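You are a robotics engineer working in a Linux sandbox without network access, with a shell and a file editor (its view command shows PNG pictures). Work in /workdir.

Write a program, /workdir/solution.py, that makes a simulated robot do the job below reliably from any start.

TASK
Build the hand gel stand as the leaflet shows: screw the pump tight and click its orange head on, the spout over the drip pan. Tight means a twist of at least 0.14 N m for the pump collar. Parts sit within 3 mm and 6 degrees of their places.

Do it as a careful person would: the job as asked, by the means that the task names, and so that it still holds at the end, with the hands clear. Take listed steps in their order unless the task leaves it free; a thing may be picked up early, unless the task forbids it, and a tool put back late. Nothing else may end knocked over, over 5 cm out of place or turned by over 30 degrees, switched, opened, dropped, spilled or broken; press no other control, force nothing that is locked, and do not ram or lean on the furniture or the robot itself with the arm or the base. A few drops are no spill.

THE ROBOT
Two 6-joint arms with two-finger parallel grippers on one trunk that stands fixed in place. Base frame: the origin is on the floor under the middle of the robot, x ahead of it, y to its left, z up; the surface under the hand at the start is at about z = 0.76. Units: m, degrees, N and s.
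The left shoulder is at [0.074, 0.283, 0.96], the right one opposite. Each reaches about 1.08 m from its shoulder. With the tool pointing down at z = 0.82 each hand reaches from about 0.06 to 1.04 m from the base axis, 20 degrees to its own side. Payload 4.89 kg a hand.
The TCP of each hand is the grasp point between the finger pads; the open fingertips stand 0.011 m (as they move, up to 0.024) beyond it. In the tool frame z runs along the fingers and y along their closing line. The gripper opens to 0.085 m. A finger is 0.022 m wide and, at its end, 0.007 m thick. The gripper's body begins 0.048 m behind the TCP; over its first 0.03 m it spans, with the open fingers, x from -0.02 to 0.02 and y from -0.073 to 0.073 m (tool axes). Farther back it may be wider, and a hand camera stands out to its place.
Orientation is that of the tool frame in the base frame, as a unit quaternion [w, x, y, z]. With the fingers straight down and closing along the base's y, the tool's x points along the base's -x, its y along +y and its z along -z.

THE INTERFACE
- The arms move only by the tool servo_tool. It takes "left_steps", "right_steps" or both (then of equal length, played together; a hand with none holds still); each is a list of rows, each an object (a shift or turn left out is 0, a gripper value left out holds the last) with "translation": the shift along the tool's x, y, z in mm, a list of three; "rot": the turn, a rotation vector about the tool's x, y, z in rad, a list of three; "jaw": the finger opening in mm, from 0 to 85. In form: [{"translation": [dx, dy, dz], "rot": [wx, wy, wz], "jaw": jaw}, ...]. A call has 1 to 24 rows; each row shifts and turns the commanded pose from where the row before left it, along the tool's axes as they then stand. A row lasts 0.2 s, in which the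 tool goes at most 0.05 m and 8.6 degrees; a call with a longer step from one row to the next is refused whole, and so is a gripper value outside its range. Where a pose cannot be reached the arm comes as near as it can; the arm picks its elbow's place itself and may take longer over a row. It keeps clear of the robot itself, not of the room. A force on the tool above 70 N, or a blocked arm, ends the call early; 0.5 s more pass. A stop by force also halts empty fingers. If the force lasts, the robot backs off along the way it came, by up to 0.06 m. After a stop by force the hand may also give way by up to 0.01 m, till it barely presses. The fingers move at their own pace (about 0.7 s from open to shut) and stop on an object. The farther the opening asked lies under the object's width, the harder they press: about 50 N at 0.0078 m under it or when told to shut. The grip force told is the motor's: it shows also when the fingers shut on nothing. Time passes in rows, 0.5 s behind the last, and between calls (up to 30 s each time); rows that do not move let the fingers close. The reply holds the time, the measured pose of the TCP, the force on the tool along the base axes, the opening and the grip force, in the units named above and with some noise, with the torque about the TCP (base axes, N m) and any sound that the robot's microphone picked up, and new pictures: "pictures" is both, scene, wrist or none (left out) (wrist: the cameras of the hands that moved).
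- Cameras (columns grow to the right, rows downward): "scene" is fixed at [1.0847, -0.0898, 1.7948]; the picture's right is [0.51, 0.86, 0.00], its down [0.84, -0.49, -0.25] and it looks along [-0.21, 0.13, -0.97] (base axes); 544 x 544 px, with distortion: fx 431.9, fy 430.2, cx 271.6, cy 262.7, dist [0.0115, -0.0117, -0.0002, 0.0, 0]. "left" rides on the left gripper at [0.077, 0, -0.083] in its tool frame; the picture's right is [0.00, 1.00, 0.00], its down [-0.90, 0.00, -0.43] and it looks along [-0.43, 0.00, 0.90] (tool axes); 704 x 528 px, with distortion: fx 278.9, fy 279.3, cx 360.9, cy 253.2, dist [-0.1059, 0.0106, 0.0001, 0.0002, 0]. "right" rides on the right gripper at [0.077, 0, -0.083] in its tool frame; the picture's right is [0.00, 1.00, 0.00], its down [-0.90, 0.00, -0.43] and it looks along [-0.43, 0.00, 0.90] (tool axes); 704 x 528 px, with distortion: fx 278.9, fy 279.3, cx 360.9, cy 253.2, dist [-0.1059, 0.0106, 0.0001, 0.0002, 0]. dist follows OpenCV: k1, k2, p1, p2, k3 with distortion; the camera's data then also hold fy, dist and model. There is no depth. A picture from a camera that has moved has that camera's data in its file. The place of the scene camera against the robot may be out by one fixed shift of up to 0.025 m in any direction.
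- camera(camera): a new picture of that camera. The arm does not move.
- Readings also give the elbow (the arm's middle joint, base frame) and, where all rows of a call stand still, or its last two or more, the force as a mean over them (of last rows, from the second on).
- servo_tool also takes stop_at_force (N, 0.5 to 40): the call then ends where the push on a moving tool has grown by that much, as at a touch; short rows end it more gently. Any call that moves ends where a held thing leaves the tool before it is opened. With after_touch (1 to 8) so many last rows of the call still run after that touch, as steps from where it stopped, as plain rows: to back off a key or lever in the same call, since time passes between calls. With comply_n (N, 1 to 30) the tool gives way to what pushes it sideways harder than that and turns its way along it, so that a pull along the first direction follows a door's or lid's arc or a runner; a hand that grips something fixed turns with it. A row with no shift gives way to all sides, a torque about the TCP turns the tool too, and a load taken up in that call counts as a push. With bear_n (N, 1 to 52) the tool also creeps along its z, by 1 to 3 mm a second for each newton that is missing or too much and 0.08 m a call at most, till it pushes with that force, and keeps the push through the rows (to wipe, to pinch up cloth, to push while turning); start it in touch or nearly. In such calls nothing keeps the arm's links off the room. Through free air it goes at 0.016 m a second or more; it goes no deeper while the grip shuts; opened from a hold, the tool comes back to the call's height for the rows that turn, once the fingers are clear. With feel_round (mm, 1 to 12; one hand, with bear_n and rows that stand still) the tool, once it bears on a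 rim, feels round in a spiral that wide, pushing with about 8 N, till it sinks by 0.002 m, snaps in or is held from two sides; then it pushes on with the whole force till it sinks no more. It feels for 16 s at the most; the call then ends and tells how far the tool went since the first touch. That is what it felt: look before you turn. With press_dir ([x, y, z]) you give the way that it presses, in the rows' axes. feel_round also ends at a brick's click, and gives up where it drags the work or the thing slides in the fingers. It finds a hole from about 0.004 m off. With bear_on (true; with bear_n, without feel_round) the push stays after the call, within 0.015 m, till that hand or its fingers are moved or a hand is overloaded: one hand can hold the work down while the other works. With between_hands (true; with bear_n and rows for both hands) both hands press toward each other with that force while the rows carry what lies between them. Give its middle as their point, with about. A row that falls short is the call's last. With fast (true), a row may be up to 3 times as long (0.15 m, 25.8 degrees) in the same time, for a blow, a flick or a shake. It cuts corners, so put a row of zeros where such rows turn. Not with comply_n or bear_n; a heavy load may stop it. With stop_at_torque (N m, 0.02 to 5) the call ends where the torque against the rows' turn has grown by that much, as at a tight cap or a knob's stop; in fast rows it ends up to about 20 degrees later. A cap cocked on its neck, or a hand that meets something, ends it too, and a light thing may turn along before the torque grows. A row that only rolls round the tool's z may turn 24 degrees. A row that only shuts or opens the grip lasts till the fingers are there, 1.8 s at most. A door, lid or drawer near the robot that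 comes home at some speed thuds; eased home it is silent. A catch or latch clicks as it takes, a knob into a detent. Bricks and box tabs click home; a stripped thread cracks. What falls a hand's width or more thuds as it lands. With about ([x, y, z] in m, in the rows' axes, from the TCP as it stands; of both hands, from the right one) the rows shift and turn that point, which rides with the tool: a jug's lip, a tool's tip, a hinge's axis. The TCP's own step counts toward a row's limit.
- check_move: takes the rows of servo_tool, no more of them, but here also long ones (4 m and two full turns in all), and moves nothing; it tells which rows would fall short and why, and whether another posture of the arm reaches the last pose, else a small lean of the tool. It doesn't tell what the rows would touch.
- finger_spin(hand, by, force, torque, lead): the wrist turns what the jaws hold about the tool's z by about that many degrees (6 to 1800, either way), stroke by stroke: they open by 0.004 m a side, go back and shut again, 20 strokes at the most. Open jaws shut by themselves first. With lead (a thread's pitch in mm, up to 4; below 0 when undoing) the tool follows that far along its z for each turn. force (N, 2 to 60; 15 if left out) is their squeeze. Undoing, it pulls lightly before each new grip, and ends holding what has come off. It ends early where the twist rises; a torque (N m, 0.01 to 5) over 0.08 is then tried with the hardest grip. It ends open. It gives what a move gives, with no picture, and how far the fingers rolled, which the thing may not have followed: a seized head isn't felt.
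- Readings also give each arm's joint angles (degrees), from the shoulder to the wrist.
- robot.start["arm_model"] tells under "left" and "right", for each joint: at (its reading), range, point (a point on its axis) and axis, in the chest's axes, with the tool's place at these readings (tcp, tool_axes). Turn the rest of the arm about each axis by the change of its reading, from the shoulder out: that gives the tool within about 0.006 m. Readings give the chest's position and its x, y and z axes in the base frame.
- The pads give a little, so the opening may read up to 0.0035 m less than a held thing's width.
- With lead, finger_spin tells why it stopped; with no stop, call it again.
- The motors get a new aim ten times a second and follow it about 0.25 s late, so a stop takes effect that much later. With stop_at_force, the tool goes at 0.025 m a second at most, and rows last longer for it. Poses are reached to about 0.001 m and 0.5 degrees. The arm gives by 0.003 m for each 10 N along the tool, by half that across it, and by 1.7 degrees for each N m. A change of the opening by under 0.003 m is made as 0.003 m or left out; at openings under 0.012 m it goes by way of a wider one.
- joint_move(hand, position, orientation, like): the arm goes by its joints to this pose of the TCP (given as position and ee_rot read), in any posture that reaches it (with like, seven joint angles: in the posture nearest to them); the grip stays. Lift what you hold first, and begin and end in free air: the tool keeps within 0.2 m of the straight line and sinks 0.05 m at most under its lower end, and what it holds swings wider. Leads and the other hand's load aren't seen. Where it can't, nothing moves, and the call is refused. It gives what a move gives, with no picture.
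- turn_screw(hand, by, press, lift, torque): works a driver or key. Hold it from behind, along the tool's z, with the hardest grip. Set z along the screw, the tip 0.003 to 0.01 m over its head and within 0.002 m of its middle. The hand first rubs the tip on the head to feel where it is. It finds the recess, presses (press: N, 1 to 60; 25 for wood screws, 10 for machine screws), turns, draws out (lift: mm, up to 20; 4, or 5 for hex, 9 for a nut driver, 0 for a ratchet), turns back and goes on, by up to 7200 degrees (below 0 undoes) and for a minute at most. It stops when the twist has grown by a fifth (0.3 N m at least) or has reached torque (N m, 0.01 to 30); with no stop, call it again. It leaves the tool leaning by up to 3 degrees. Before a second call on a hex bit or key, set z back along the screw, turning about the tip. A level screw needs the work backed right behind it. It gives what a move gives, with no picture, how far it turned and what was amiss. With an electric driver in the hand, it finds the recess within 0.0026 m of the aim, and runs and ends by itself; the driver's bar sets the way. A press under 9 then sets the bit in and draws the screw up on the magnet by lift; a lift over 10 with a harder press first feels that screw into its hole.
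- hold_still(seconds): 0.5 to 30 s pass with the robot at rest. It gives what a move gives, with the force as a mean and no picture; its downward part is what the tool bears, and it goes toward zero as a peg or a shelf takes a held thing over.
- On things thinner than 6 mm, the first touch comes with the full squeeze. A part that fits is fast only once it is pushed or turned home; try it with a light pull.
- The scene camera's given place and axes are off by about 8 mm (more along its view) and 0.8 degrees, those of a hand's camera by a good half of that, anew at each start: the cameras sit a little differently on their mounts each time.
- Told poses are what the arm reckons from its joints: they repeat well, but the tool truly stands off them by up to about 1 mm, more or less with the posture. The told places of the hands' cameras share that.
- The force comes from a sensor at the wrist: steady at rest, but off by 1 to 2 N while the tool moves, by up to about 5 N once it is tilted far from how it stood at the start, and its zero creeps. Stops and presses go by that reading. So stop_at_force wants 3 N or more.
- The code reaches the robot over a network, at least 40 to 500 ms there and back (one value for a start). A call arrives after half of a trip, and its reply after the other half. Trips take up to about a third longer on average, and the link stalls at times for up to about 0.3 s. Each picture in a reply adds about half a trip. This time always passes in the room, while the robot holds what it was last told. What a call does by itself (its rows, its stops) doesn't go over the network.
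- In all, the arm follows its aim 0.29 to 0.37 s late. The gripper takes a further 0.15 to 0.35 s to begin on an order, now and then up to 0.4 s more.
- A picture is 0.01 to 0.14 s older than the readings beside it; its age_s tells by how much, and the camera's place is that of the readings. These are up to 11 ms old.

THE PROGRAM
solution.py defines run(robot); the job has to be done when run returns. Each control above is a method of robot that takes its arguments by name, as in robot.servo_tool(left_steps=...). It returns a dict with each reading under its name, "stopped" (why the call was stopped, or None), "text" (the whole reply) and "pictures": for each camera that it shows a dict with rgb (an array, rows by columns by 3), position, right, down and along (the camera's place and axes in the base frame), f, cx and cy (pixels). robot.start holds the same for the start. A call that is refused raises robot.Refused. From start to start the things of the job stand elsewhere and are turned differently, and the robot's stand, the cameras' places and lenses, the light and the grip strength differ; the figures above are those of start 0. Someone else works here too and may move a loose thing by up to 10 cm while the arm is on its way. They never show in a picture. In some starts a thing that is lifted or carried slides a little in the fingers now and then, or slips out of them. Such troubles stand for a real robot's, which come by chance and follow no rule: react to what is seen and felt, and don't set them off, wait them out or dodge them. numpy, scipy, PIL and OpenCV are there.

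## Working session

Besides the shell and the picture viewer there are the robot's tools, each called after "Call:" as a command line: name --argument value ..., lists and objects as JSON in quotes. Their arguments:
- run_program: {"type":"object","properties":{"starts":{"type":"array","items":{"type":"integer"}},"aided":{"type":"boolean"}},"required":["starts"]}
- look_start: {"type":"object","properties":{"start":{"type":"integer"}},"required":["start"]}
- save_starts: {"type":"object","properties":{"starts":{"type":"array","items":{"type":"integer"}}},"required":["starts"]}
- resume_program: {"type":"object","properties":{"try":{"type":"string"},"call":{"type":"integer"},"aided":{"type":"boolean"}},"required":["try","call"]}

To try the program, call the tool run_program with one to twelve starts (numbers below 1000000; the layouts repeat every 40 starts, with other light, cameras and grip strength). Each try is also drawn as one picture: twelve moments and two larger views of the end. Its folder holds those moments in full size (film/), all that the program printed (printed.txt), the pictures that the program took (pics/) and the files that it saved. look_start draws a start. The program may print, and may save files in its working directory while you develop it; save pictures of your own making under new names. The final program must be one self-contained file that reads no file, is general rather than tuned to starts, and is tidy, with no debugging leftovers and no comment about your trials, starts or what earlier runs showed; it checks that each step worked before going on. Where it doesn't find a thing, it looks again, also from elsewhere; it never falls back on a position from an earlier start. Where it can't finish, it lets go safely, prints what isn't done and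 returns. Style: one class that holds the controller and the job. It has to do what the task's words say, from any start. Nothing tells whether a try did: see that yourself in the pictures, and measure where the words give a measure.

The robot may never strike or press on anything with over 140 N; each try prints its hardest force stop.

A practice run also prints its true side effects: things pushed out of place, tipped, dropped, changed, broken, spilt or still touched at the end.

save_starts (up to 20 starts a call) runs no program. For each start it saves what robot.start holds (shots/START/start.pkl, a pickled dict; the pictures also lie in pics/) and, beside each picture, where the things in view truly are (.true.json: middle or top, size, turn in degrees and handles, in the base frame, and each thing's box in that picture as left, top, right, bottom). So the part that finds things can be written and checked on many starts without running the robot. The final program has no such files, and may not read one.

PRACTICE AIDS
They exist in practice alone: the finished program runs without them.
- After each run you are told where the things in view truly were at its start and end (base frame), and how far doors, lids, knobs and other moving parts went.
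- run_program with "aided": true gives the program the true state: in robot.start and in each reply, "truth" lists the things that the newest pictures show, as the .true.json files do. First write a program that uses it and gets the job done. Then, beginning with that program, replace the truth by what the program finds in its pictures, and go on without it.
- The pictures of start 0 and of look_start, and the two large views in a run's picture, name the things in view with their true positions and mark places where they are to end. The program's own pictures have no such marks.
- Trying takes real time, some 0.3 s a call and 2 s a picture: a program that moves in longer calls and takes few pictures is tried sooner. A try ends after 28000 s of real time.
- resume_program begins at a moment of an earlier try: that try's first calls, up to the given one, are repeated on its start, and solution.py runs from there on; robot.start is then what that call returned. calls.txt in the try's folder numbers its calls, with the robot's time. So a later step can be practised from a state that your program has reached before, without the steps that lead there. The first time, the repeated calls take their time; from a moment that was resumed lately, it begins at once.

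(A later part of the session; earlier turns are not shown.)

```bash
cd /workdir && cat src/a_model.py
```

```text
"""Builds the hand gel stand: finds the parts with the cameras, fits them in the leaflet's order, screws the pump
tight and clicks its head on.  Lengths are in mm, angles in degrees, poses are 4 x 4 matrices in the base frame."""
import itertools
from types import SimpleNamespace

import cv2
import numpy as np
from numpy.linalg import inv, norm
from scipy.ndimage import gaussian_filter1d, map_coordinates
from scipy.sparse.csgraph import dijkstra
from scipy.spatial.transform import Rotation

# ---------------------------------------------------------------------------------------------------- geometry
X, Y, Z = np.eye(3)


def pose(position=(0, 0, 0), rotation=np.eye(3)):
    position, rotation = np.asarray(position, float), np.asarray(rotation, float)
    T = np.zeros(np.broadcast_shapes(position.shape[:-1], rotation.shape[:-2]) + (4, 4))
    T[..., :3, :3], T[..., :3, 3], T[..., 3, 3] = rotation, position, 1
    return T


def twist(step):
    """The pose for a shift (first three numbers) and a rotation vector (last three)."""
    step = np.asarray(step, float)
    rotation = Rotation.from_rotvec(step[..., 3:].reshape(-1, 3), degrees=True).as_matrix()
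    return pose(step[..., :3], rotation.reshape(step.shape[:-1] + (3, 3)))


def untwist(T):
    return np.r_[T[:3, 3], Rotation.from_matrix(T[:3, :3]).as_rotvec(degrees=True)]


def turn(axis, angle):
    return twist(np.multiply.outer(angle, np.r_[0, 0, 0, axis]))


def apply(T, points):
    points = np.asarray(points, float)
    if points.ndim == 1:
        return T[..., :3, :3] @ points + T[..., :3, 3]
    return points @ T[..., :3, :3].swapaxes(-1, -2) + T[..., None, :3, 3]


def unit(vector):
    vector = np.asarray(vector, float)
    return vector / np.maximum(norm(vector, axis=-1, keepdims=True), 1e-9)


def angle_between(a, b):
    return np.degrees(np.arccos(np.clip((unit(a) * unit(b)).sum(-1), -1, 1)))


def align(way, goal):
    """The smallest turn that brings one direction onto another."""
    axis = np.cross(way, goal)
    return turn(unit(axis) if norm(axis) > 1e-6 else X, angle_between(way, goal))


def apart(A, B):
    """Distance and angle between two poses."""
    step = untwist(inv(A) @ B)
    return norm(step[:3]), norm(step[3:])


def between(A, B, shares):
    step = untwist(inv(A) @ B)
    return A @ twist(np.multiply.outer(shares, step))


def lattice(*axes):
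    return np.array(list(itertools.product(*map(np.atleast_1d, axes))), float).reshape(-1, len(axes))


# ------------------------------------------------------------------------------------------------------ shapes
NAVY, ORANGE, WHITE, GREEN, LABEL, PLAIN, HOLE = range(7)
TABLE = 760.0
BOARD = 10.5


def block(x, y, z, colour, kind='box'):
    """One piece of a shape.  A span is (from, to), or a half width."""
    spans = [(-s, s) if np.isscalar(s) else sorted(s) for s in (x, y, z)]
    return SimpleNamespace(spans=spans, colour=colour, kind=kind)


def disc(radius, z, colour, x=0, y=0):
    return block((x - radius, x + radius), (y - radius, y + radius), z, colour, 'round')


def inside(shape, points):
    q = (points[:, None] - shape.centre) / shape.half
    within = (abs(q) < 1).all(2) & (~shape.round | (q[..., 0] ** 2 + q[..., 1] ** 2 < 1))
    return within[:, shape.solid].any(1) & ~within[:, shape.colour == HOLE].any(1)


def distance(shape, points):
    """Distance of points from the shape, whose small holes count as filled."""
    nearest = np.full(len(points), np.inf)
    for k in np.flatnonzero(shape.solid | ((shape.colour == HOLE) & (shape.half[:, 0] > 20))):
        x, y, z = abs(points - shape.centre[k]).T
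        a, b, c = shape.half[k]
        x, y = (np.hypot(x, y) - a, np.full_like(y, -1e3)) if shape.round[k] else (x - a, y - b)
        if shape.solid[k]:
            outer = np.sqrt(np.maximum(x, 0) ** 2 + np.maximum(y, 0) ** 2 + np.maximum(z - c, 0) ** 2)
            nearest = np.minimum(nearest, outer + np.minimum(np.maximum(np.maximum(x, y), z - c), 0))
        else:
            nearest = np.maximum(nearest, np.minimum(-np.maximum(x, y), points[:, 2] - shape.centre[k, 2] + c))
    return nearest


def hidden(shape, eye, points):
    """Which points the shape hides from the eye (all in the shape's frame)."""
    length = norm(points - eye, axis=1)
    half = shape.half + np.where(shape.colour == HOLE, 0.1, -0.1)[:, None]
    start = (eye - shape.centre) / half
    way = ((points - eye) / length[:, None] + 1e-12)[:, None] / half
    low, high = (-1 - start) / way, (1 - start) / way
    enter, leave = np.minimum(low, high).max(2), np.maximum(low, high).min(2)
    a = way[..., 0] ** 2 + way[..., 1] ** 2
    b = way[..., 0] * start[:, 0] + way[..., 1] * start[:, 1]
    root = np.sqrt(np.maximum(b * b - a * (start[:, 0] ** 2 + start[:, 1] ** 2 - 1), 0))
    enter = np.maximum(np.where(shape.round, np.maximum(enter, (-b - root) / a), enter), 0)
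    leave = np.minimum(np.where(shape.round, np.minimum(leave, (root - b) / a), leave), length[:, None] - 0.6)
    hit = leave[:, shape.solid] > enter[:, shape.solid] + 1e-3
    for k in np.flatnonzero(shape.colour == HOLE):
        hit &= (enter[:, [k]] > enter[:, shape.solid]) | (leave[:, [k]] < leave[:, shape.solid])
    return hit.any(1)


def make_shape(pieces, spacing=2.0):
    """A solid made of boxes and upright cylinders, with points along its edges and on its surface."""
    spans = np.array([p.spans for p in pieces], float)
    shape = SimpleNamespace(centre=spans.mean(2), half=np.ptp(spans, axis=2) / 2,
                            colour=np.array([p.colour for p in pieces]),
                            round=np.array([p.kind == 'round' for p in pieces]),
                            paint=np.array([p.kind == 'paint' for p in pieces]))
    shape.solid = (shape.colour != HOLE) & ~shape.paint
    shape.tint = LABEL if LABEL in shape.colour else shape.colour[0]
    shape.low, shape.high = spans[shape.solid, :, 0].min(0), spans[shape.solid, :, 1].max(0)
    shape.middle, shape.radius = (shape.low + shape.high) / 2, norm(shape.high - shape.low) / 2
    edges, skin = [], []
    for k, (centre, half) in enumerate(zip(shape.centre, shape.half)):
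        fine = [np.linspace(-1, 1, int(2 * h / spacing) + 2)[1:-1] for h in half]
        coarse = [np.linspace(-1, 1, 2 * int(h / spacing + 1) + 1)[1::2] for h in half]
        if shape.round[k]:
            a = np.linspace(0, 2 * np.pi, max(8, int(2 * np.pi * half[0] / spacing)), endpoint=False)
            rim = np.c_[np.cos(a), np.sin(a), 0 * a]
            lines = [(rim + side * Z, np.cross(Z, rim), rim) for side in (-1, 1)]
            faces = [(rim[::2] + z * Z, rim[::2]) for z in coarse[2]]
            lid = lattice(coarse[0], coarse[1], 0)
            faces += [(lid[norm(lid, axis=1) < 1] + side * Z, side * Z) for side in (-1, 1)]
        else:
            lines = [(np.roll(lattice(fine[i], (-1, 1), (-1, 1)), i, 1), np.roll(X, i), np.roll(Y, i))
                     for i in range(3)]
            faces = [(np.roll(lattice(side, coarse[i - 2], coarse[i - 1]), i, 1), side * np.roll(X, i))
                     for i in range(3) for side in (-1, 1)]
        for spot, along, across in lines:
            spot = centre + spot * half
            filled = sum(inside(shape, spot + 0.1 * (i * across + j * np.cross(along, across))).astype(int)
                         for i in (-1, 1) for j in (-1, 1))
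            keep = (filled % 2 == 1) | (shape.paint[k] & (filled == 2))
            edges.append(np.c_[spot, along + 0 * spot][keep])
        for spot, normal in faces if shape.solid[k] else ():
            spot = centre + spot * half
            keep = inside(shape, spot - 0.1 * normal) & ~inside(shape, spot + 0.1 * normal)
            skin.append(np.c_[spot, normal + 0 * spot, np.full(len(spot), shape.colour[k])][keep])
    shape.edge, shape.edge_way = np.hsplit(np.concatenate(edges), 2)
    skin = np.concatenate(skin)
    shape.skin, shape.normal, shape.skin_colour = skin[:, :3], skin[:, 3:6], skin[:, 6].astype(int)
    for k in np.flatnonzero(shape.paint):
        shape.skin_colour[(abs(shape.skin - shape.centre[k]) < shape.half[k] + 0.01).all(1)] = shape.colour[k]
    shape.balls = np.c_[shape.skin[::6], np.full(len(shape.skin[::6]), 3.0)]
    return shape


# The parts stand as they do when built in: z is up and x points from the post to the drip pan.
SHAPES = {
    'foot': make_shape([block((-26, 160), 67.9, (2, 24), PLAIN), block(10.5, 10.5, (5, 24), HOLE),
                        block((88.7, 147.3), 53.2, (17, 24), HOLE)], 3),
    'pan': make_shape([block(27.9, 51.9, (0, 3.4), WHITE)]
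                      + [block((25.2 * s, 27.9 * s), 51.9, (3.4, 20.3), WHITE) for s in (-1, 1)]
                      + [block(25.2, (49.2 * s, 51.9 * s), (3.4, 20.3), WHITE) for s in (-1, 1)]),
    'grid': make_shape([block(24, 47.9, (10, 13), NAVY), block(2, 15.5, (13, 28.6), NAVY)]
                       + [block(22, (43.6 * s, 46.1 * s), (0, 10), NAVY) for s in (-1, 1)]
                       + [block((6 * s, 19 * s), (y - 2, y + 2), (10, 13), HOLE)
                          for s in (-1, 1) for y in range(-40, 41, 8)]),
    'post': make_shape([block(9.8, 9.8, (0, 190), PLAIN)]),
    'cradle': make_shape([block((-14.8, 29), 14.8, (0, 29.5), NAVY), block((28.2, 83.8), 27.9, (0, 29.5), NAVY),
                          block(10.5, 10.5, (0, 29.5), HOLE), block((31, 81), 25, (0, 29.5), HOLE)]),
    'sleeve': make_shape([block(13.7, 13.7, (0, 55.9), ORANGE), block(10.5, 10.5, (0, 55.9), HOLE)]),
    'bottle': make_shape([block(24, 19.3, (3, 83.2), WHITE), block(19.3, 24, (3, 83.2), WHITE)]
                         + [disc(4.7, (3, 83.2), WHITE, x, y) for x in (-19.3, 19.3) for y in (-19.3, 19.3)]
                         + [disc(13, (3, 100.6), WHITE), disc(13.5, (100.6, 110.1), WHITE),
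                            disc(9.8, (20, 110.1), HOLE), block(19.2, 24, (32.3, 77.2), LABEL, 'paint'),
                            block(24, 19.2, (32.3, 77.2), LABEL, 'paint')]),
    'ring': make_shape([block(14.8, 14.8, (0, 19.6), NAVY), block((14.8, 40), 12, (0, 5.7), NAVY),
                        disc(24, (0, 5.7), NAVY, 56), block(10.5, 10.5, (0, 19.6), HOLE),
                        disc(14.3, (0, 5.7), HOLE, 56)]),
    'pump': make_shape([disc(16.9, (0, 18.9), WHITE), disc(7.8, (18.9, 23.3), WHITE), disc(5, (23.3, 40.5), WHITE),
                        disc(2.5, (-79.4, 0), WHITE)]),
    'head': make_shape([disc(13, (0, 11.7), ORANGE), disc(14.2, (11.7, 18.4), ORANGE),
                        block((10, 49.5), 4.6, (12.4, 17.5), ORANGE), block((43.5, 49.5), 3.5, (7.2, 12.4), ORANGE)]),
    'sign': make_shape([block(14.8, 14.8, (0, 25.6), NAVY), block(2.5, 54.7, (25.6, 88.9), NAVY),
                        block(2.5, 54.7, (25.6, 41.2), WHITE, 'paint')]),
    # The board carries the post's holder and two wooden blocks.
    'board': make_shape([block(154.5, 339.5, (0, BOARD), GREEN), block((-117, -73), (-172, -128), (BOARD, 40.3), PLAIN),
                         block((-115, -75), (130, 170), (BOARD, 96.5), PLAIN),
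                         block((-104, -86), (256, 274), (BOARD, 24), PLAIN)], 5),
    'leaflet': make_shape([block(1, 210, (0, 297), WHITE)], 6),
    # Room to keep out of: beyond the board's ends (a scale and a spray bottle; packs of wipes and a tub), and more.
    'beside': make_shape([block((-118, 58), (367, 593), (0, 21), PLAIN), block((-500, -250), (630, 900), (0, 290), PLAIN),
                          block((-250, 250), (620, 900), (0, 50), PLAIN), block((-110, 400), (-740, -420), (0, 60), PLAIN),
                          block((-220, 400), (-740, -465), (0, 155), PLAIN), block(600, (-1300, -740), (0, 330), PLAIN)], 200),
    'easel': make_shape([block((-back, 2), 214, (-5, top), PLAIN)
                         for back, top in ((175, 115), (115, 195), (55, 265), (10, 302))], 50),
    'unseen room': make_shape([block((330, 1500), 1500, (-500, 0), PLAIN)], 400),
    'hand room': make_shape([block((-80, 110), 90, (-330, 30), PLAIN)], 50),
}


def symmetries(count, over=None):
    """Turns that leave a part as it was: so many about its z and, with a height, also end over end."""
    turns = list(turn(Z, np.arange(count) * 360 / count))
    return np.array(turns + ([T @ pose(over * Z) @ turn(X, 180) for T in turns] if over else []))


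def part(seat, rise, same, rests, grips):
    """seat: its place in the foot's frame; rise: how far above that its way in begins; same: its symmetries;
    rests: which of its directions can point up as it lies about; grips: (closing axis, width, points to pinch)."""
    return SimpleNamespace(seat=pose(seat), rise=rise, same=same, rests=unit(rests), grips=grips)


def radial(width, spots, angles):
    """Grips on something round and upright, with the closing axis turned from y by each of the angles."""
    return [(turn(Z, angle)[:3, 1], width, spots) for angle in angles]


PARTS = {
    'pan': part((118, 0, 17.7), 7, symmetries(2), [Z, -Z, X, Y],
                [(X, 55.8, lattice(0, (-30, 0, 30), (12, 16))), (Z, 20.3, lattice(0, (-45, 45), 10.2)),
                 (X, 2.7, lattice(26.5, (-24, 24), 14)), (Y, 2.7, lattice((-8, 8), 50.5, 14))]),
    'grid': part((118, 0, 21.5), 17, symmetries(2), [Z, (0.55, 0, -0.84), X],
                 [(X, 4, lattice(0, (-6, 0, 6), 22.5)), (Y, 31, lattice(0, 0, 23)),
                  (X, 48, lattice(0, (-30, 0, 30), 11.5))]),
    'post': part((0, 0, 5), 19, symmetries(4, 190), [Z, X], [(X, 19.8, lattice(0, 0, (95, 130, 155, 172)))]),
    'cradle': part((0, 0, 24.4), 171, symmetries(1, 29.5), [Z, Y],
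                   [(Y, 29.6, lattice((-6, 4, 14), 0, (15, 22))), (Y, 55.8, lattice((42, 56, 70), 0, (13, 20))),
                    (X, 2.8, lattice(82.4, (-8, 0, 8), (17, 25)))]),
    'sleeve': part((0, 0, 54.2), 141, symmetries(4, 55.9), [Z, X],
                   [(X, 27.4, lattice(0, (-8, 0, 8), (20, 32, 44))), (Z, 55.9, lattice(0, 0, 28))]),
    'bottle': part((56, 0, 24), 30, symmetries(4), [Z, X],
                   [(X, 48, lattice(0, (-10, 0, 10), (45, 58, 72)))] + radial(27, lattice(0, 0, 97), (0, 30, 60))),
    'ring': part((0, 0, 110.8), 85, symmetries(1), [Z, (0.21, 0, -0.98), (-0.13, 0.99, 0)],
                 [(Y, 29.6, lattice((-7, 0, 7), 0, (11, 15))), (X, 29.6, lattice(0, (-5, 5), 15))]
                 + radial(48, lattice(56, 0, 7), (-30, 0, 30))),
    'pump': part((56, 0, 125), 90, symmetries(24), [X],
                 [(X, 33.8, lattice(0, (-4, 0, 4), (7, 10.5, 14))), (X, 10, lattice(0, 0, 37)),
                  (X, 5, lattice(0, 0, (-20, -40)))]),
    'head': part((56, 0, 150), 10, symmetries(1), [Z, -Z, (0.2, 0.97, 0.1)],
                 radial(28.4, lattice(0, 0, (10, 14)), range(-60, 61, 20))
                 + [(Y, 9.2, lattice(32, 0, 15)), (X, 63.7, lattice(17.6, 0, (11, 15)))]),
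    'sign': part((0, 0, 173.6), 22, symmetries(2), [Z, (0.98, 0, 0.19), (0, 0.84, 0.54)],
                 [(X, 5, lattice(0, (-40, 0, 40), (60, 78))), (Y, 29.6, lattice((-8, 0, 8), 0, (6, 12, 18))),
                  (X, 29.6, lattice(0, (-6, 0, 6), (12, 18)))]),
}
```

```bash
cd /workdir && cat src/b_arm.py src/m_move.py
```

```text
# ------------------------------------------------------------------------------------------------------- robot
SIDES = {'left': -1, 'right': 1}
JOINT_LOW = np.array([-75, -40, 14, -62, 18, -170])
JOINT_HIGH = np.array([50, 108, 152, 200, 162, 170])
CAMERA = pose((77, 0, -82.7), np.c_[Y, -X, Z]) @ turn(X, -25.5)
DOWN = turn(Y, 180)


def joints(side, tool):
    """Joint angles for tool poses (elbow up); NaN where the arm does not reach."""
    s, z = SIDES[side], tool[..., :3, 2]
    wrist = tool[..., :3, 3] - 242 * z - (60, -420 * s, 960)
    with np.errstate(invalid='ignore'):
        swing = np.arctan2(wrist[..., 1], wrist[..., 0]) - np.arcsin(134 * s / norm(wrist[..., :2], axis=-1))
        out = np.stack([np.cos(swing), np.sin(swing), 0 * swing], -1)
        across = np.cross(Z, out)
        link = unit(np.cross(z, across))
        reach, height = ((wrist - 100 * link) * out).sum(-1), (wrist - 100 * link)[..., 2]
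        elbow = np.arccos((reach ** 2 + height ** 2 - 425 ** 2 - 392 ** 2) / (2 * 425 * 392))
        lift = np.arctan2(reach, height) - np.arctan2(392 * np.sin(elbow), 425 + 392 * np.cos(elbow))
        pitch = lift + elbow + np.arctan2(link[..., 2], (link * out).sum(-1))
        x = tool[..., :3, 0]
        roll = s * np.arctan2((x * np.cross(link, z)).sum(-1), -(x * link).sum(-1))
        q = np.degrees(np.stack([s * swing, lift, elbow, pitch, np.arccos(s * (z * across).sum(-1)), roll], -1))
        return np.where(((q > JOINT_LOW) & (q < JOINT_HIGH)).all(-1, keepdims=True), q, np.nan)


def forward(side, q):
    """Tool poses for joint angles, and balls (x, y, z, radius) that cover the arm."""
    s = SIDES[side]
    swing, lift, elbow, pitch, yaw, roll = np.moveaxis(np.radians(q)[..., None], -2, 0)
    out = np.cos(swing) * X + np.sin(s * swing) * Y
    across = np.cross(Z, out)
    shoulder = np.array([60, -420 * s, 960])
    knee = shoulder + 425 * (out * np.sin(lift) + Z * np.cos(lift))
    end = knee + 392 * (out * np.sin(lift + elbow) + Z * np.cos(lift + elbow))
    link = out * np.cos(lift + elbow - pitch) - Z * np.sin(lift + elbow - pitch)
    first = end + 134 * s * across
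    wrist = first + 100 * link
    z = s * np.cos(yaw) * across + np.sin(yaw) * np.cross(across, link)
    x = -np.cos(roll) * link + np.sin(s * roll) * np.cross(link, z)
    bars = [(shoulder + 138 * s * across, knee + 138 * s * across, 12, 59), (knee + 92 * s * across, knee, 3, 63),
            (knee, end, 14, 45), (end - 20 * s * across, first, 6, 46), (first - 20 * link, wrist + 20 * link, 6, 45)]
    balls = [np.concatenate([a + t * (b - a), radius + 0 * swing], -1)
             for a, b, count, radius in bars for t in np.linspace(0, 1, count)]
    return pose(wrist + 242 * z, np.stack([x, np.cross(z, x), z], -1)), np.stack(balls, -2)


def fingertip(gap):
    """How far the fingertips stand beyond the TCP."""
    return np.sqrt(57.1 ** 2 - (gap / 2 - 5) ** 2) - 33.1


def hand_balls(gap):
    """Balls that cover the hand, in the tool frame; those of the fingers come first."""
    tip, half = fingertip(gap), gap / 2
    knuckle = np.interp(gap, (0, 25, 50, 85), (54, 58, 61, 64)), np.interp(gap, (0, 25, 50, 85), (-62, -67, -74, -85))
    bars = [((-10, 0, 10), (half + 1, tip - 1), (half + 6, tip - 1), 2, 1),
            ((-7.3, 0, 7.3), (half + 3.75, tip - 4), (half + 3.75, tip - 17), 3, 3.75),
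            ((-5, 5), (half + 6.5, tip - 24), (half + 6.5, tip - 42), 3, 6.5),
            ((-11, 11), (half + 20, tip - 45), knuckle, 3, 10), ((-11, 11), (45, -90), (30, -95), 2, 12),
            ((-12, 0, 12), (13, -78), (half + 7, tip - 46), 4, 7), ((-10, 10), (10, -58), (30, -62), 2, 11),
            ((-47,), (7, -96), (7, -108), 2, 16), ((55, 80), (0, -104), (0, -104), 1, 25),
            ((88,), (5, -92), (5, -116), 2, 14), ((0,), (0, -112), (0, -262), 6, 44)]
    balls = [(x, side * y, z, radius) for xs, a, b, count, radius in bars for y, z in np.linspace(a, b, count)
             for x in xs for side in ((-1, 1) if y else (1,))]
    return np.array(balls)


FINGER_BALLS = 42


def carry(T, balls):
    moved = apply(T, balls[:, :3])
    return np.concatenate([moved, np.broadcast_to(balls[:, 3:], moved.shape[:-1] + (1,))], -1)


def clearance(balls, obstacles, enough=30.0, floor=TABLE):
    """The distance of each ball from the table and from the obstacles, a list of (shape, pose)."""
    points, radius = np.ascontiguousarray(balls[..., :3]).reshape(-1, 3), balls[..., 3].ravel()
    gap = np.minimum(points[:, 2] - radius - floor, enough)
    square = np.einsum('ij,ij->i', points, points)
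    for shape, T in obstacles:
        middle = apply(T, shape.middle)
        top = middle[2] + abs(T[2, :3]) @ (shape.high - shape.middle)
        near = np.flatnonzero((points[:, 2] - radius < top + enough)
                              & (square - 2 * points @ middle + middle @ middle < (shape.radius + enough + radius) ** 2))
        if len(near):
            gap[near] = np.minimum(gap[near], distance(shape, apply(inv(T), points[near])) - radius[near])
    return gap.reshape(balls.shape[:-1])


def room_for(side, tools, balls, obstacles, enough=30.0):
    """The clearance of the fingers and that of all the rest at tool poses; none where the arm does not reach."""
    q = joints(side, tools)
    room = np.zeros((len(tools), 2))
    good = ~np.isnan(q[:, 0])
    if good.any():
        gaps = clearance(np.concatenate([carry(tools[good], balls), forward(side, q[good])[1]], 1), obstacles, enough)
        room[good] = np.c_[gaps[:, :FINGER_BALLS].min(1), gaps[:, FINGER_BALLS:].min(1)]
    return room


def opening_for(width):
    return max(width + 12, 17)


def make_grasps(name):
    """All ways to hold a part: tool poses in its frame, widths, and how hard a push from below tries each hold."""
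    shape, tools, widths, strains = SHAPES[name], [], [], []
    for axis, width, spots in PARTS[name].grips:
        tip = fingertip(width)
        ways = np.concatenate([align(Y, axis) @ turn(Y, np.arange(0, 360, 15.0)) @ turn(Z, flip) for flip in (0, 180)])
        held = (pose(spots)[:, None] @ ways).reshape(-1, 1, 4, 4) @ pose(np.outer(np.arange(7, -10, -2) - tip, Z))
        shut, alone = hand_balls(width + 2), [(shape, np.eye(4))]
        good = clearance(carry(held, shut[:FINGER_BALLS]), alone, 5, -np.inf).min(-1) > 0.4
        good[good] = clearance(carry(held[good], shut[FINGER_BALLS:]), alone, 5, -np.inf).min(-1) > 3
        for back in (0, 12, 25, 40):
            coming = carry(held[good] @ pose(-back * Z), hand_balls(opening_for(width)))
            good[good] = clearance(coming, alone, 5, -np.inf).min(-1) > 2.5
        raised = good & (apply(held, shut[:FINGER_BALLS, :3])[..., 2].min(-1) > shape.low[2] + 4)
        deepest = np.any([some & (some.cumsum(1) == 1) for some in (good, raised)], 0)
        pad = lattice(np.arange(-10, 11, 2), 0, tip - np.arange(1, 36, 2))
        for tool in held[deepest]:
            touch = np.all([inside(shape, apply(tool, pad + s * (width / 2 - 0.5) * Y)) for s in (-1, 1)], 0)
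            if touch.sum() >= 8:
                contact = apply(tool, pad[touch])
                middle = contact.mean(0)
                tools.append(tool)
                widths.append(width)
                strains.append((10 + abs(np.cross(middle, Z) @ axis)) / norm(contact - middle, axis=1).mean())
    return SimpleNamespace(tool=np.array(tools), width=np.array(widths), strain=np.array(strains))


def around(points, distance):
    """Tool poses from which a hand's camera looks at one of the points."""
    ways = [DOWN] + [turn(Z, a) @ turn(Y, tilt) @ DOWN for tilt in (25, 45, 60) for a in range(0, 360, 30)]
    cameras = (np.array(ways)[:, None] @ turn(Z, np.arange(0, 360, 45.0))).reshape(-1, 4, 4)
    return (pose(points)[:, None] @ cameras @ pose(-distance * Z) @ turn(X, -16) @ inv(CAMERA)).reshape(-1, 4, 4)


# --------------------------------------------------------------------------------------------------------- job
STAND_OFF = 50.0
LIFT = 45.0


class GelStand:
    """The controller and the job.  A step that fails raises RuntimeError."""

    def __init__(self, robot):
        self.robot, self.state = robot, dict(robot.start)
        self.mounts = {side: np.zeros(6) for side in SIDES}
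        self.greens = {side: np.log((115, 145, 118)) for side in SIDES}
        self.grasps = {name: make_grasps(name) for name in PARTS}
        self.lenses = robot.start['pictures']
        self.aim = {side: self.tool(side) for side in SIDES}
        self.things = {}
        self.unseen = 1030.0
        self.built = []
        self.held = None
        self.random = np.random.default_rng(0)

    # ------------------------------------------------------------------------------------------------ readings
    def command(self, control, **arguments):
        reply = getattr(self.robot, control)(**arguments)
        self.state = reply
        return reply

    def tool(self, side):
        rotation = Rotation.from_quat(np.roll(self.state[side + '_ee_rot'], -1)).as_matrix()
        return pose(1000 * np.array(self.state[side + '_position']), rotation)

    def angles(self, side):
        return np.delete(self.state[side + '_joint angles'], 2)

    def gap(self, side):
        return float(np.clip(1000 * self.state[side + '_finger_gap'], 0, 85))

    def force(self, side):
        return np.array(self.state.get(side + '_mean force') or self.state[side + '_wrist_force'])

    def load(self, side):
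        """Balls that cover the hand and what it holds, in the tool frame."""
        balls = hand_balls(self.gap(side))
        if self.held and self.held.side == side:
            return np.r_[balls, carry(self.held.pose, SHAPES[self.held.name].balls)]
        return balls

    def scenery(self, *without):
        """The known things, as (shape, pose), with the held one where it is now."""
        things = dict(self.things)
        if self.held:
            things[self.held.name] = self.tool(self.held.side) @ self.held.pose
        return [(SHAPES[name], T) for name, T in things.items() if name not in without]

    def obstacles(self, side, *without):
        """All that an arm has to keep clear of."""
        found = [(SHAPES[name], T) for name, T in self.things.items() if name not in without]
        found += [(SHAPES[room], self.things[name])
                  for name, room in (('board', 'beside'), ('leaflet', 'easel')) if name in self.things]
        found += [(SHAPES['unseen room'], pose(self.unseen * Z))] if self.unseen else []
        return found + [(SHAPES['hand room'], self.tool(other)) for other in SIDES if other != side]

    # -------------------------------------------------------------------------------------------------- motion
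    def follow(self, side, path, jaw=None, rest=3, **options):
        """Moves the tool through poses, a row for each, and lets it come to rest.  Tells what stopped it."""
        rows, aims = [], [self.aim[side]]
        for goal in path:
            step = untwist(inv(aims[-1]) @ goal)
            shift, rot = step[:3].round(1), np.radians(step[3:]).round(3)
            rows.append({'translation': shift.tolist(), 'rot': rot.tolist()})
            aims.append(aims[-1] @ twist(np.r_[shift, np.degrees(rot)]))
        rows, aims = rows + [{} for _ in range(rest)], aims + aims[-1:] * rest
        if jaw is not None:
            rows[0]['jaw'] = float(jaw)
        for first in range(0, len(rows), 24):
            stopped = self.command('servo_tool', **{side + '_steps': rows[first:first + 24]}, **options)['stopped']
            played = aims[first:first + 25]
            self.aim[side] = played[-1]
            if stopped:
                fine = np.concatenate([between(a, b, np.linspace(0, 1, 20)) for a, b in zip(played, played[1:])])
                misses = apply(fine, 30 * np.eye(3)) - apply(self.tool(side), 30 * np.eye(3))
                self.aim[side] = fine[norm(misses, axis=(1, 2)).argmin()]
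                return stopped
        return None

    def line(self, side, goal, step=20.0, **options):
        length, angle = apart(self.aim[side], goal)
        count = int(max(length / step, angle / 6)) + 1
        return self.follow(side, between(self.aim[side], goal, np.arange(1, count + 1) / count), **options)

    def settle(self, side, within=0.8):
        """In free air: takes out what the tool stands off its aim."""
        goal = self.aim[side]
        for _ in range(2):
            length, angle = apart(self.tool(side), goal)
            if length > within or angle > 0.6:
                self.aim[side] = self.tool(side) if angle > 0.6 else pose(self.tool(side)[:3, 3], goal[:3, :3])
                self.line(side, goal)

    def set_jaw(self, side, opening):
        self.follow(side, [], jaw=opening, rest=3)

    def route(self, side, goal):
        """A free way for the arm to a tool pose: straight pieces in joint space, by way of higher poses."""
        ends = np.array([self.tool(side), goal])
        inward = unit((np.array([60, -420 * SIDES[side], 0]) - ends[:, :3, 3]) * (1, 1, 0))
        vias = [pose(up * Z + back * inward) @ ends for up in (50, 110, 190, 280) for back in (0, 120)]
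        vias += [ends @ pose(-60 * Z), pose(lattice((450, 650), (-250, 0, 250), 1200)) @ DOWN]
        nodes = np.r_[[self.angles(side), joints(side, goal)], joints(side, np.concatenate(vias))]
        if np.isnan(nodes[1, 0]):
            raise RuntimeError('a pose is out of reach')
        balls, obstacles = self.load(side), self.obstacles(side)

        def probe(q):
            tools, arm = forward(side, q)
            return tools, clearance(np.concatenate([carry(tools, balls), arm], 1), obstacles).min(1)

        at_ends = probe(nodes[:2])[1]
        for wanted, extra in ((22, 0), (12, 20), (5, 40)):
            strays = nodes[self.random.integers(0, 2, extra)] + self.random.normal(0, 1, (extra, 6)) * (15, 12, 15, 30, 25, 60)
            q = np.r_[nodes, np.clip(strays - (0, 12, 0, 0, 0, 0), JOINT_LOW, JOINT_HIGH)]
            q = q[~np.isnan(q[:, 0])]
            q = q[(probe(q)[1] > wanted) | (np.arange(len(q)) < 2)]
            lengths = norm((q[:, None] - q) * (2, 2, 1.5, 1, 1, 0.5), axis=2) + 8
            pieces = {}
            while True:
                total, before = dijkstra(lengths, indices=0, return_predecessors=True)
                if np.isinf(total[1]):
                    break
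                way = [1]
                while way[0]:
                    way.insert(0, before[way[0]])
                for a, b in zip(way, way[1:]):
                    if (a, b) not in pieces:
                        count = int(abs((q[a] - q[b]) * (1, 1, 0.8, 0.5, 0.5, 0.3)).max() / 0.6) + 2
                        tools, room = pieces[a, b] = probe(np.linspace(q[a], q[b], count))
                        away = norm(tools[:, None, :3, 3] - ends[:, :3, 3], axis=2)
                        if (room < np.minimum((at_ends - 1.5 + 0.15 * away).min(1), wanted)).any():
                            lengths[a, b] = lengths[b, a] = np.inf
                            break
                else:
                    return [pieces[pair] for pair in zip(way, way[1:])]
        raise RuntimeError('no free way for the arm')

    def travel(self, side, goal, jaw=None):
        """Takes the tool to a pose along a free way, the slower the nearer it comes to things."""
        path = []
        for tools, room in self.route(side, goal):
            steps = inv(tools[:-1]) @ tools[1:]
            turned = np.degrees(Rotation.from_matrix(steps[:, :3, :3]).magnitude())
            pace = np.clip(room[1:] / 30, 0.3, 1)
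            effort = np.r_[0, np.cumsum(np.maximum(norm(steps[:, :3, 3], axis=1) / 42, turned / 7.5) / pace + 1e-6)]
            marks = np.interp(np.linspace(0, effort[-1], int(effort[-1]) + 2)[1:], effort, np.arange(len(tools)))
            for mark in marks:
                k = min(int(mark), len(steps) - 1)
                path.append(between(tools[k], tools[k + 1], mark - k))
            path.append(tools[-1])
        stopped = self.follow(side, path, jaw, rest=2)
        if stopped or max(apart(self.tool(side), goal)) > 12:
            self.aim[side] = self.tool(side)
            raise RuntimeError(f'the {side} arm did not get through: {stopped}')
        self.settle(side, 1.5)

    def park(self, side):
        goal = pose((400, -560 * SIDES[side], 1200)) @ DOWN
        if apart(self.tool(side), goal)[0] > 20:
            self.travel(side, goal)

    def use(self, side):
        """Gives an arm the room above the table."""
        for other in SIDES:
            if other != side:
                self.park(other)
```

```bash
cd /workdir && cat src/c_fit.py src/n_look.py src/p_plan.py
```

```text
# ---------------------------------------------------------------------------------------------------- pictures
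def make_view(camera, picture, mount, balls):
    """A picture with its camera.  The mount, shared by all views of a camera, corrects the camera's told place."""
    u, _, v = np.linalg.svd(np.c_[picture['right'], picture['down'], picture['along']])
    return SimpleNamespace(camera=camera, image=np.asarray(picture['rgb'], np.float32), mount=mount, balls=balls,
                           told=pose(1000 * np.array(picture['position']), u @ v), lens=picture['dist'],
                           focus=np.array([picture['f'], picture['fy']]),
                           middle=np.array([picture['cx'], picture['cy']]), colours=None)


def eye_of(view):
    return view.told @ twist(view.mount)


def project(view, points):
    """Pixels of points in the camera's frame."""
    flat = points[..., :2] / np.maximum(points[..., 2:], 1)
    square = np.minimum(flat[..., :1] ** 2 + flat[..., 1:] ** 2, 4)
    return flat * (1 + view.lens[0] * square + view.lens[1] * square ** 2) * view.focus + view.middle


def sample(image, pixels, blend=cv2.INTER_LINEAR):
    flat = np.asarray(pixels, np.float32).reshape(-1, 2)
    padded = np.zeros((len(flat) // 512 + 1, 512, 2), np.float32)
    padded.reshape(-1, 2)[:len(flat)] = flat
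    values = cv2.remap(image, padded, None, blend, borderMode=cv2.BORDER_REPLICATE)
    return values.reshape((-1,) + image.shape[2:])[:len(flat)].reshape(pixels.shape[:-1] + image.shape[2:])


def in_sight(view, points, obstacles=()):
    """Which points the view shows: inside the picture, and hidden neither by the robot nor by the obstacles."""
    camera = eye_of(view)
    eye = camera[:3, 3]
    pixels = project(view, apply(inv(camera), points))
    seen = ((pixels > 6) & (pixels < np.array(view.image.shape[1::-1]) - 7)).all(1)
    seen &= (points - eye) @ camera[:3, 2] > 20
    if not seen.any():
        return seen
    way, length = unit(points[seen] - eye), norm(points[seen] - eye, axis=1)
    axis = unit(way.mean(0))
    spread = angle_between(way, axis).max()

    def in_cone(centres, radii):
        far = norm(centres - eye, axis=-1)
        wide = np.degrees(np.arcsin(np.minimum(radii / far, 1)))
        return (far - radii < length.max()) & ((angle_between(centres - eye, axis) < spread + wide) | (far < radii))

    balls = view.balls[in_cone(view.balls[:, :3], view.balls[:, 3] + 1)]
    balls = balls[(balls[:, :3] - eye) @ camera[:3, 2] > balls[:, 3]]
    along = np.minimum(way @ (balls[:, :3] - eye).T, length[:, None] + 2)
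    miss = norm(balls[:, :3] - eye, axis=1) ** 2 - 2 * along * (way @ (balls[:, :3] - eye).T) + along ** 2
    free = (miss > (balls[:, 3] + 1) ** 2).all(1)
    for shape, T in obstacles:
        if in_cone(apply(T, shape.middle), shape.radius):
            free &= ~hidden(shape, apply(inv(T), eye), apply(inv(T), points[seen]))
    seen[seen] = free
    return seen


def outline(view, shape, T, obstacles, outer_only=False):
    """The edge points of a shape that a view shows, in the shape's frame, with their pixels' normals and weights.
    On request only those against the background, with their normals pointing out."""
    to_camera = inv(eye_of(view)) @ T
    eye = inv(to_camera)[:3, 3]
    points, ways = [shape.edge], [shape.edge_way]
    for k in np.flatnonzero(shape.round & shape.solid):
        x, y, _ = eye - shape.centre[k]
        radius, _, half = shape.half[k]
        if np.hypot(x, y) > 1.2 * radius:
            for a in np.arctan2(y, x) + np.array([-1, 1]) * np.arccos(radius / np.hypot(x, y)):
                heights = np.linspace(-half, half, int(half) + 2)[1:-1]
                points.append(shape.centre[k] + lattice(radius * np.cos(a), radius * np.sin(a), heights))
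                ways.append(np.tile(Z, (len(heights), 1)))
    points, ways = np.concatenate(points), np.concatenate(ways)
    keep = ~hidden(shape, eye, points)
    keep[keep] = in_sight(view, apply(T, points[keep]), obstacles)
    points, ways = points[keep], ways[keep]
    if outer_only:
        ray = unit(points - eye)
        beside = points + np.multiply.outer((0.7, 5, -0.7, -5), unit(np.cross(ways, ray)))
        free = ~hidden(shape, eye, (eye + 2 * (beside - eye)).reshape(-1, 3)).reshape(2, 2, -1).any(1)
        for k in np.flatnonzero(shape.paint & (shape.colour != shape.tint)):
            free &= (abs(points - shape.centre[k]) > shape.half[k] + 0.1).any(1)
        points, ways = np.r_[points[free[0]], points[free[1]]], np.r_[ways[free[0]], -ways[free[1]]]
    along = project(view, apply(to_camera, points + ways)) - project(view, apply(to_camera, points))
    return points, unit(along)[:, ::-1] * (1, -1), np.minimum(norm(along, axis=1), 1.5)


def nearest_edges(view, pixels, normals, span, colour=None):
    """For each pixel the way along its normal to the best edge within the span, and how plain that edge is.
    With a colour, only edges at which that colour ends count."""
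    offsets = np.arange(-span - 2, span + 2.01, 0.5)
    line = pixels[:, None] + offsets[:, None] * normals[:, None]
    lines = line + np.multiply.outer((-1.5, 0, 1.5), normals[:, None, ::-1] * (1, -1))
    if colour is None:
        profile = sample(view.image, lines, cv2.INTER_CUBIC).mean(0)
        slope = 2 * norm(gaussian_filter1d(profile, 1.2, axis=1, order=1), axis=2)
    else:
        profile = 30 * sample(view.colours, lines).mean(0)[..., [colour]]
        slope = 2 * np.maximum(-gaussian_filter1d(profile[..., 0], 1.5, axis=1, order=1), 0)
    before, at, after, offsets = slope[:, 3:-5], slope[:, 4:-4], slope[:, 5:-3], offsets[4:-4]
    score = np.where((at >= before) & (at > after), np.sqrt(at) * np.exp(-(offsets / span) ** 2), 0)
    best = np.arange(len(pixels)), score.argmax(1)
    fine = 0.25 * (before - after)[best] / np.minimum((before - 2 * at + after)[best], -1e-6)
    faint = 2.5 + profile.mean((1, 2)) / 25
    return offsets[best[1]] + np.clip(fine, -0.5, 0.5), np.minimum(at[best] / faint, 1) ** 2 * (score[best] > 0)


def guess(shape, T, doubt, frame=None):
    """A shape at a pose that may be off by the doubt: three shifts and three turns in the frame."""
    frame = pose(apply(T, shape.middle)) if frame is None else frame
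    return SimpleNamespace(shape=shape, pose=T, frame=frame, doubt=np.array(doubt, float), match=0.0, seen=0.0)


def fit_edges(guesses, views, obstacles, spans=(5, 3, 2, 2), calibrate=False, by_colour=False):
    """Moves the guesses, and on request the cameras' mounts, till their edges lie on those in the pictures.
    Each guess is told how much edge was in sight (seen) and what share of that was found (match)."""
    mounts = {view.camera: view.mount for view in views} if calibrate else {}
    doubts = [g.doubt for g in guesses] + [(0.3, 0.3, 0.3, 0.04, 0.04, 0.04)] * len(views)
    doubts += [(4, 4, 8, 0.5, 0.5, 0.5)] * len(mounts)
    spread = np.diag(np.ravel(doubts) ** 2)
    for j, view in enumerate(views, len(guesses)):  # blurred, bevelled edges leave a small thing's distance in doubt
        first = guesses[0].shape
        way = apply(inv(eye_of(view)) @ guesses[0].pose, first.middle) * 0.4 / np.median(first.high - first.low)
        spread[6 * j:6 * j + 3, 6 * j:6 * j + 3] += np.outer(way, way)
    prior = inv(spread)
    state = np.zeros((len(doubts), 6))
    state[len(guesses) + len(views):] = np.reshape(list(mounts.values()), (-1, 6))
    starts = [inv(g.frame) @ g.pose for g in guesses]
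    for span in spans:
        found = []
        for (i, g), (j, view) in itertools.product(enumerate(guesses), enumerate(views, len(guesses))):
            others = obstacles + [(o.shape, o.pose) for o in guesses if o is not g]
            points, normals, weights = outline(view, g.shape, g.pose, others, by_colour)
            if len(points):
                pixels = project(view, apply(inv(eye_of(view) @ twist(state[j])) @ g.pose, points))
                offsets, plain = nearest_edges(view, pixels, normals, span, g.shape.tint if by_colour else None)
                found.append((i, j, view, points, normals, pixels + offsets[:, None] * normals, weights, plain))
        for _ in range(3):
            matrix, pull, tally = prior.copy(), prior @ state.ravel(), np.zeros((len(guesses), 2))
            for i, j, view, points, normals, targets, weights, plain in found:
                g, camera = guesses[i], eye_of(view) @ twist(state[j])
                seen = apply(inv(camera) @ g.pose, points)
                misses = ((project(view, seen + np.r_[[0 * X], np.eye(3) / 10][:, None]) - targets) * normals).sum(-1)
                miss, slope = misses[0], 10 * (misses[1:] - misses[0]).T
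                push = slope @ camera[:3, :3].T @ g.frame[:3, :3]
                lever = apply(inv(g.frame) @ g.pose, points)
                by_camera = -np.c_[slope, np.radians(np.cross(seen, slope))]
                blocks = {i: np.c_[push, np.radians(np.cross(lever, push))], j: by_camera}
                if calibrate:
                    blocks[len(guesses) + len(views) + list(mounts).index(view.camera)] = by_camera
                jacobian = np.hstack(list(blocks.values()))
                index = np.concatenate([6 * k + np.arange(6) for k in blocks])
                trust = weights * plain / (1 + (miss / (0.3 * span)) ** 2) ** 2 * min(1.0, 300 / weights.sum())
                matrix[np.ix_(index, index)] += jacobian.T @ (jacobian * trust[:, None])
                pull[index] += jacobian.T @ (trust * miss)
                tally[i] += weights @ (plain * np.exp(-miss ** 2)), weights.sum()
            state -= np.linalg.solve(matrix, pull).reshape(-1, 6)
            for g, start, step, (match, seen) in zip(guesses, starts, state, tally):
                g.pose, g.match, g.seen = g.frame @ twist(step) @ start, match / max(seen, 1), seen
            for mount, step in zip(mounts.values(), state[len(guesses) + len(views):]):
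                mount[:] = step

    # -------------------------------------------------------------------------------------------------- looking
    def view_of(self, camera, picture):
        balls = [np.r_[carry(self.tool(side), hand_balls(self.gap(side))),
                       forward(side, self.angles(side))[1]] for side in SIDES]
        return make_view(camera, picture, self.mounts[camera], np.concatenate(balls))

    def look(self, side):
        view = self.view_of(side, self.robot.camera(camera=side)['pictures'][side])
        view.colours, self.greens[side] = colour_shares(view.image, self.greens[side])
        return view

    def best_view(self, side, tools, points, normals, taken):
        """Of these tool poses the one that best shows a surface, and from a side that it was not seen from."""
        balls, scenery = self.load(side), self.scenery()
        tools = tools[tools[:, 2, 2] < -0.1]
        room = room_for(side, tools, balls, self.obstacles(side)).min(1)
        tools = tools[room > min(20, max(room.max(initial=0) - 3, 4))]
        if not len(tools):
            return None
        cameras = tools @ CAMERA
        ways = cameras[:, None, :3, 3] - points
        worth, ways = np.maximum((ways * normals).sum(2), 0) / norm(ways, axis=2) ** 2, unit(ways)
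        ease = np.exp(-abs((joints(side, tools) - self.angles(side)) * (1, 1, 1, 1, 1, 0.5)).max(1) / 400
                      - (angle_between(tools[:, :3, 2], -Z) / 100) ** 2)
        for view in taken:
            aside = norm(ways - unit(view.told[:3, 3] - points), axis=2)
            worth *= np.where(in_sight(view, points, scenery), np.clip(aside, 0.15, 0.75), 1)
            ease *= np.where(view.camera == side, 0.9 + 0.1 * norm(cameras[:, :3, 0] - view.told[:3, 0], axis=1), 1)
        view = self.view_of(side, self.lenses[side])
        pixels = project(view, apply(inv(cameras), points)) - view.middle
        order = np.argsort(-ease * (worth * (abs(pixels + (0, 95)) < (270, 135)).all(2)).sum(1))[:40]
        merits = []
        for k in order:
            view.told, view.balls = cameras[k], carry(tools[k], balls)
            merits.append(ease[k] * worth[k] @ in_sight(view, points, scenery))
        return tools[order[np.argmax(merits)]] if max(merits) > 0 else None

    def photograph(self, side, tools, points, normals, count, taken=()):
        """Takes pictures of a surface from several of these tool poses."""
        self.use(side)
        some, views = self.random.permutation(len(points))[:250], list(taken)
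        for _ in range(count):
            goal = self.best_view(side, tools, points[some], normals[some], views)
            if goal is not None:
                self.travel(side, goal)
                views.append(self.look(side))
        return views

    def scan(self, points, count, distance, views=()):
        """Takes pictures of a stretch of the table with both hands."""
        for side in SIDES:
            tools = self.random.permutation(around(self.random.permutation(points)[:40], distance))[:5000]
            views = self.photograph(side, tools, points, Z + 0 * points, count, views)
        return views

    def inspect(self, side, name, count, distances=(190, 250), taken=()):
        """Takes close pictures of a thing from several sides."""
        shape, T = SHAPES[name], self.things[name]
        tools = np.concatenate([around([apply(T, shape.middle)], distance) for distance in distances])
        return self.photograph(side, tools, apply(T, shape.skin + shape.normal), shape.normal @ T[:3, :3].T, count, taken)

    # ------------------------------------------------------------------------------------------------ planning
    def seat(self, name):
        return self.things['foot'] @ PARTS[name].seat

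    def rate(self, name, T, rise, useful=True):
        """What each grasp of a part at this pose costs each arm, and the tool poses that go with the costs."""
        grasps = self.grasps[name]
        tools = (T @ PARTS[name].same)[:, None] @ grasps.tool
        costs, chosen = [], []
        for side, wanted in zip(SIDES, np.broadcast_to(useful, (2, len(grasps.tool)))):
            obstacles = self.obstacles(side, name)
            room = np.where((wanted & (tools[..., 2, 2] < 0.05) & (abs(tools[..., 2, 1]) < 0.8))[..., None], (12.0, 30.0), 0)
            for width in np.unique(grasps.width):
                shut, wide = hand_balls(width), hand_balls(opening_for(width))
                checks = [(0, 0, shut), (0, 0, wide), (0, STAND_OFF, wide), (0, STAND_OFF / 2, wide)]
                checks += [(up, 0, shut) for up in np.arange(max(rise + 20, LIFT), 5, -22)]
                for up, back, balls in checks:
                    open_ = (room > (1.8, 4)).all(-1) & (grasps.width == width)
                    room[open_] = np.minimum(room[open_], room_for(
                        side, pose(up * Z) @ tools[open_] @ pose(-back * Z), balls, obstacles))
            q = joints(side, tools)
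            cost = (angle_between(tools[..., :3, 2], -Z) / 40) ** 2 + ((6, 16) / np.maximum(room, 0.1)).sum(-1)
            cost += (25 / q[..., 2]) ** 2 + ((q[..., 4] - 90) / 65) ** 4 + (q[..., 5] / 170) ** 4
            cost = np.where((room > (1.8, 4)).all(-1), cost, np.inf)
            costs.append(cost.min(0))
            chosen.append(tools[cost.argmin(0), np.arange(cost.shape[1])])
        return SimpleNamespace(cost=np.array(costs), tool=np.array(chosen))

    def resting_places(self, name):
        """Free poses on the board in which to put a part down and take it anew."""
        shape, board, others = SHAPES[name], self.things['board'], self.scenery(name)
        spots = apply(board, lattice(np.linspace(-100, 100, 7), np.linspace(-285, 285, 16), BOARD))
        rings = np.multiply.outer(np.arange(10, 130, 12), turn(Z, np.arange(0, 360, 12.0))[:, :3, 0])
        probes = spots[:, None, None] + rings + 15 * Z
        free = clearance(np.pad(probes, [(0, 0)] * 3 + [(0, 1)]), others).min(2) > 13
        merit = np.cumprod(free, 1).sum(1) - norm(spots[:, :2] - (700, 0), axis=1) / 120
        places = []
        for _ in range(3):
            spot = spots[merit.argmax()]
            merit[norm(spots - spot, axis=1) < 130] = -np.inf
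            for up, yaw in itertools.product(PARTS[name].rests, range(0, 360, 45)):
                T = turn(Z, yaw) @ align(up, Z)
                T = pose(spot - apply(T, shape.middle) * (1, 1, 0) - apply(T, shape.edge)[:, 2].min() * Z) @ T
                if clearance(carry(pose(15 * Z) @ T, shape.balls), others).min() > 10:
                    places.append(T)
        return places

    def plan(self, name):
        """The next leg of a part's way to its seat: the arm, the grasp, and the pose in which to let go."""
        nodes = [self.rate(name, self.things[name], 0), self.rate(name, self.seat(name), PARTS[name].rise)]
        strain = self.grasps[name].strain
        known = np.isfinite(nodes[0].cost) | np.isfinite(nodes[1].cost)
        for useful, enough in ((None, 28), (known, 50), (True, np.inf)):
            if useful is not None and all(np.isfinite(node.cost).any() for node in nodes[:2]):
                nodes[2:] = [self.rate(name, T, 0, useful) for T in self.resting_places(name)]
            legs = {(a, b): nodes[a].cost + nodes[b].cost + strain * (1 if b == 1 else 0.3)
                    for a in range(len(nodes)) for b in range(1, len(nodes))}
            lengths = np.full((len(nodes), len(nodes)), np.inf)
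            for pair, costs in legs.items():
                lengths[pair] = costs.min() + 6
            total, before = dijkstra(lengths, indices=0, return_predecessors=True)
            if total[1] < enough:
                break
        if np.isinf(total[1]):
            raise RuntimeError(f'no way to take the {name} and fit it')
        stop = 1
        while before[stop]:
            stop = before[stop]
        arm, k = np.unravel_index(legs[0, stop].argmin(), legs[0, stop].shape)
        grasp = self.grasps[name].tool[k]
        return SimpleNamespace(name=name, side=list(SIDES)[arm], width=self.grasps[name].width[k], final=stop == 1,
                               start=nodes[0].tool[arm, k] @ inv(grasp), goal=nodes[stop].tool[arm, k] @ inv(grasp),
                               grasp=grasp, cost=total[1])
```

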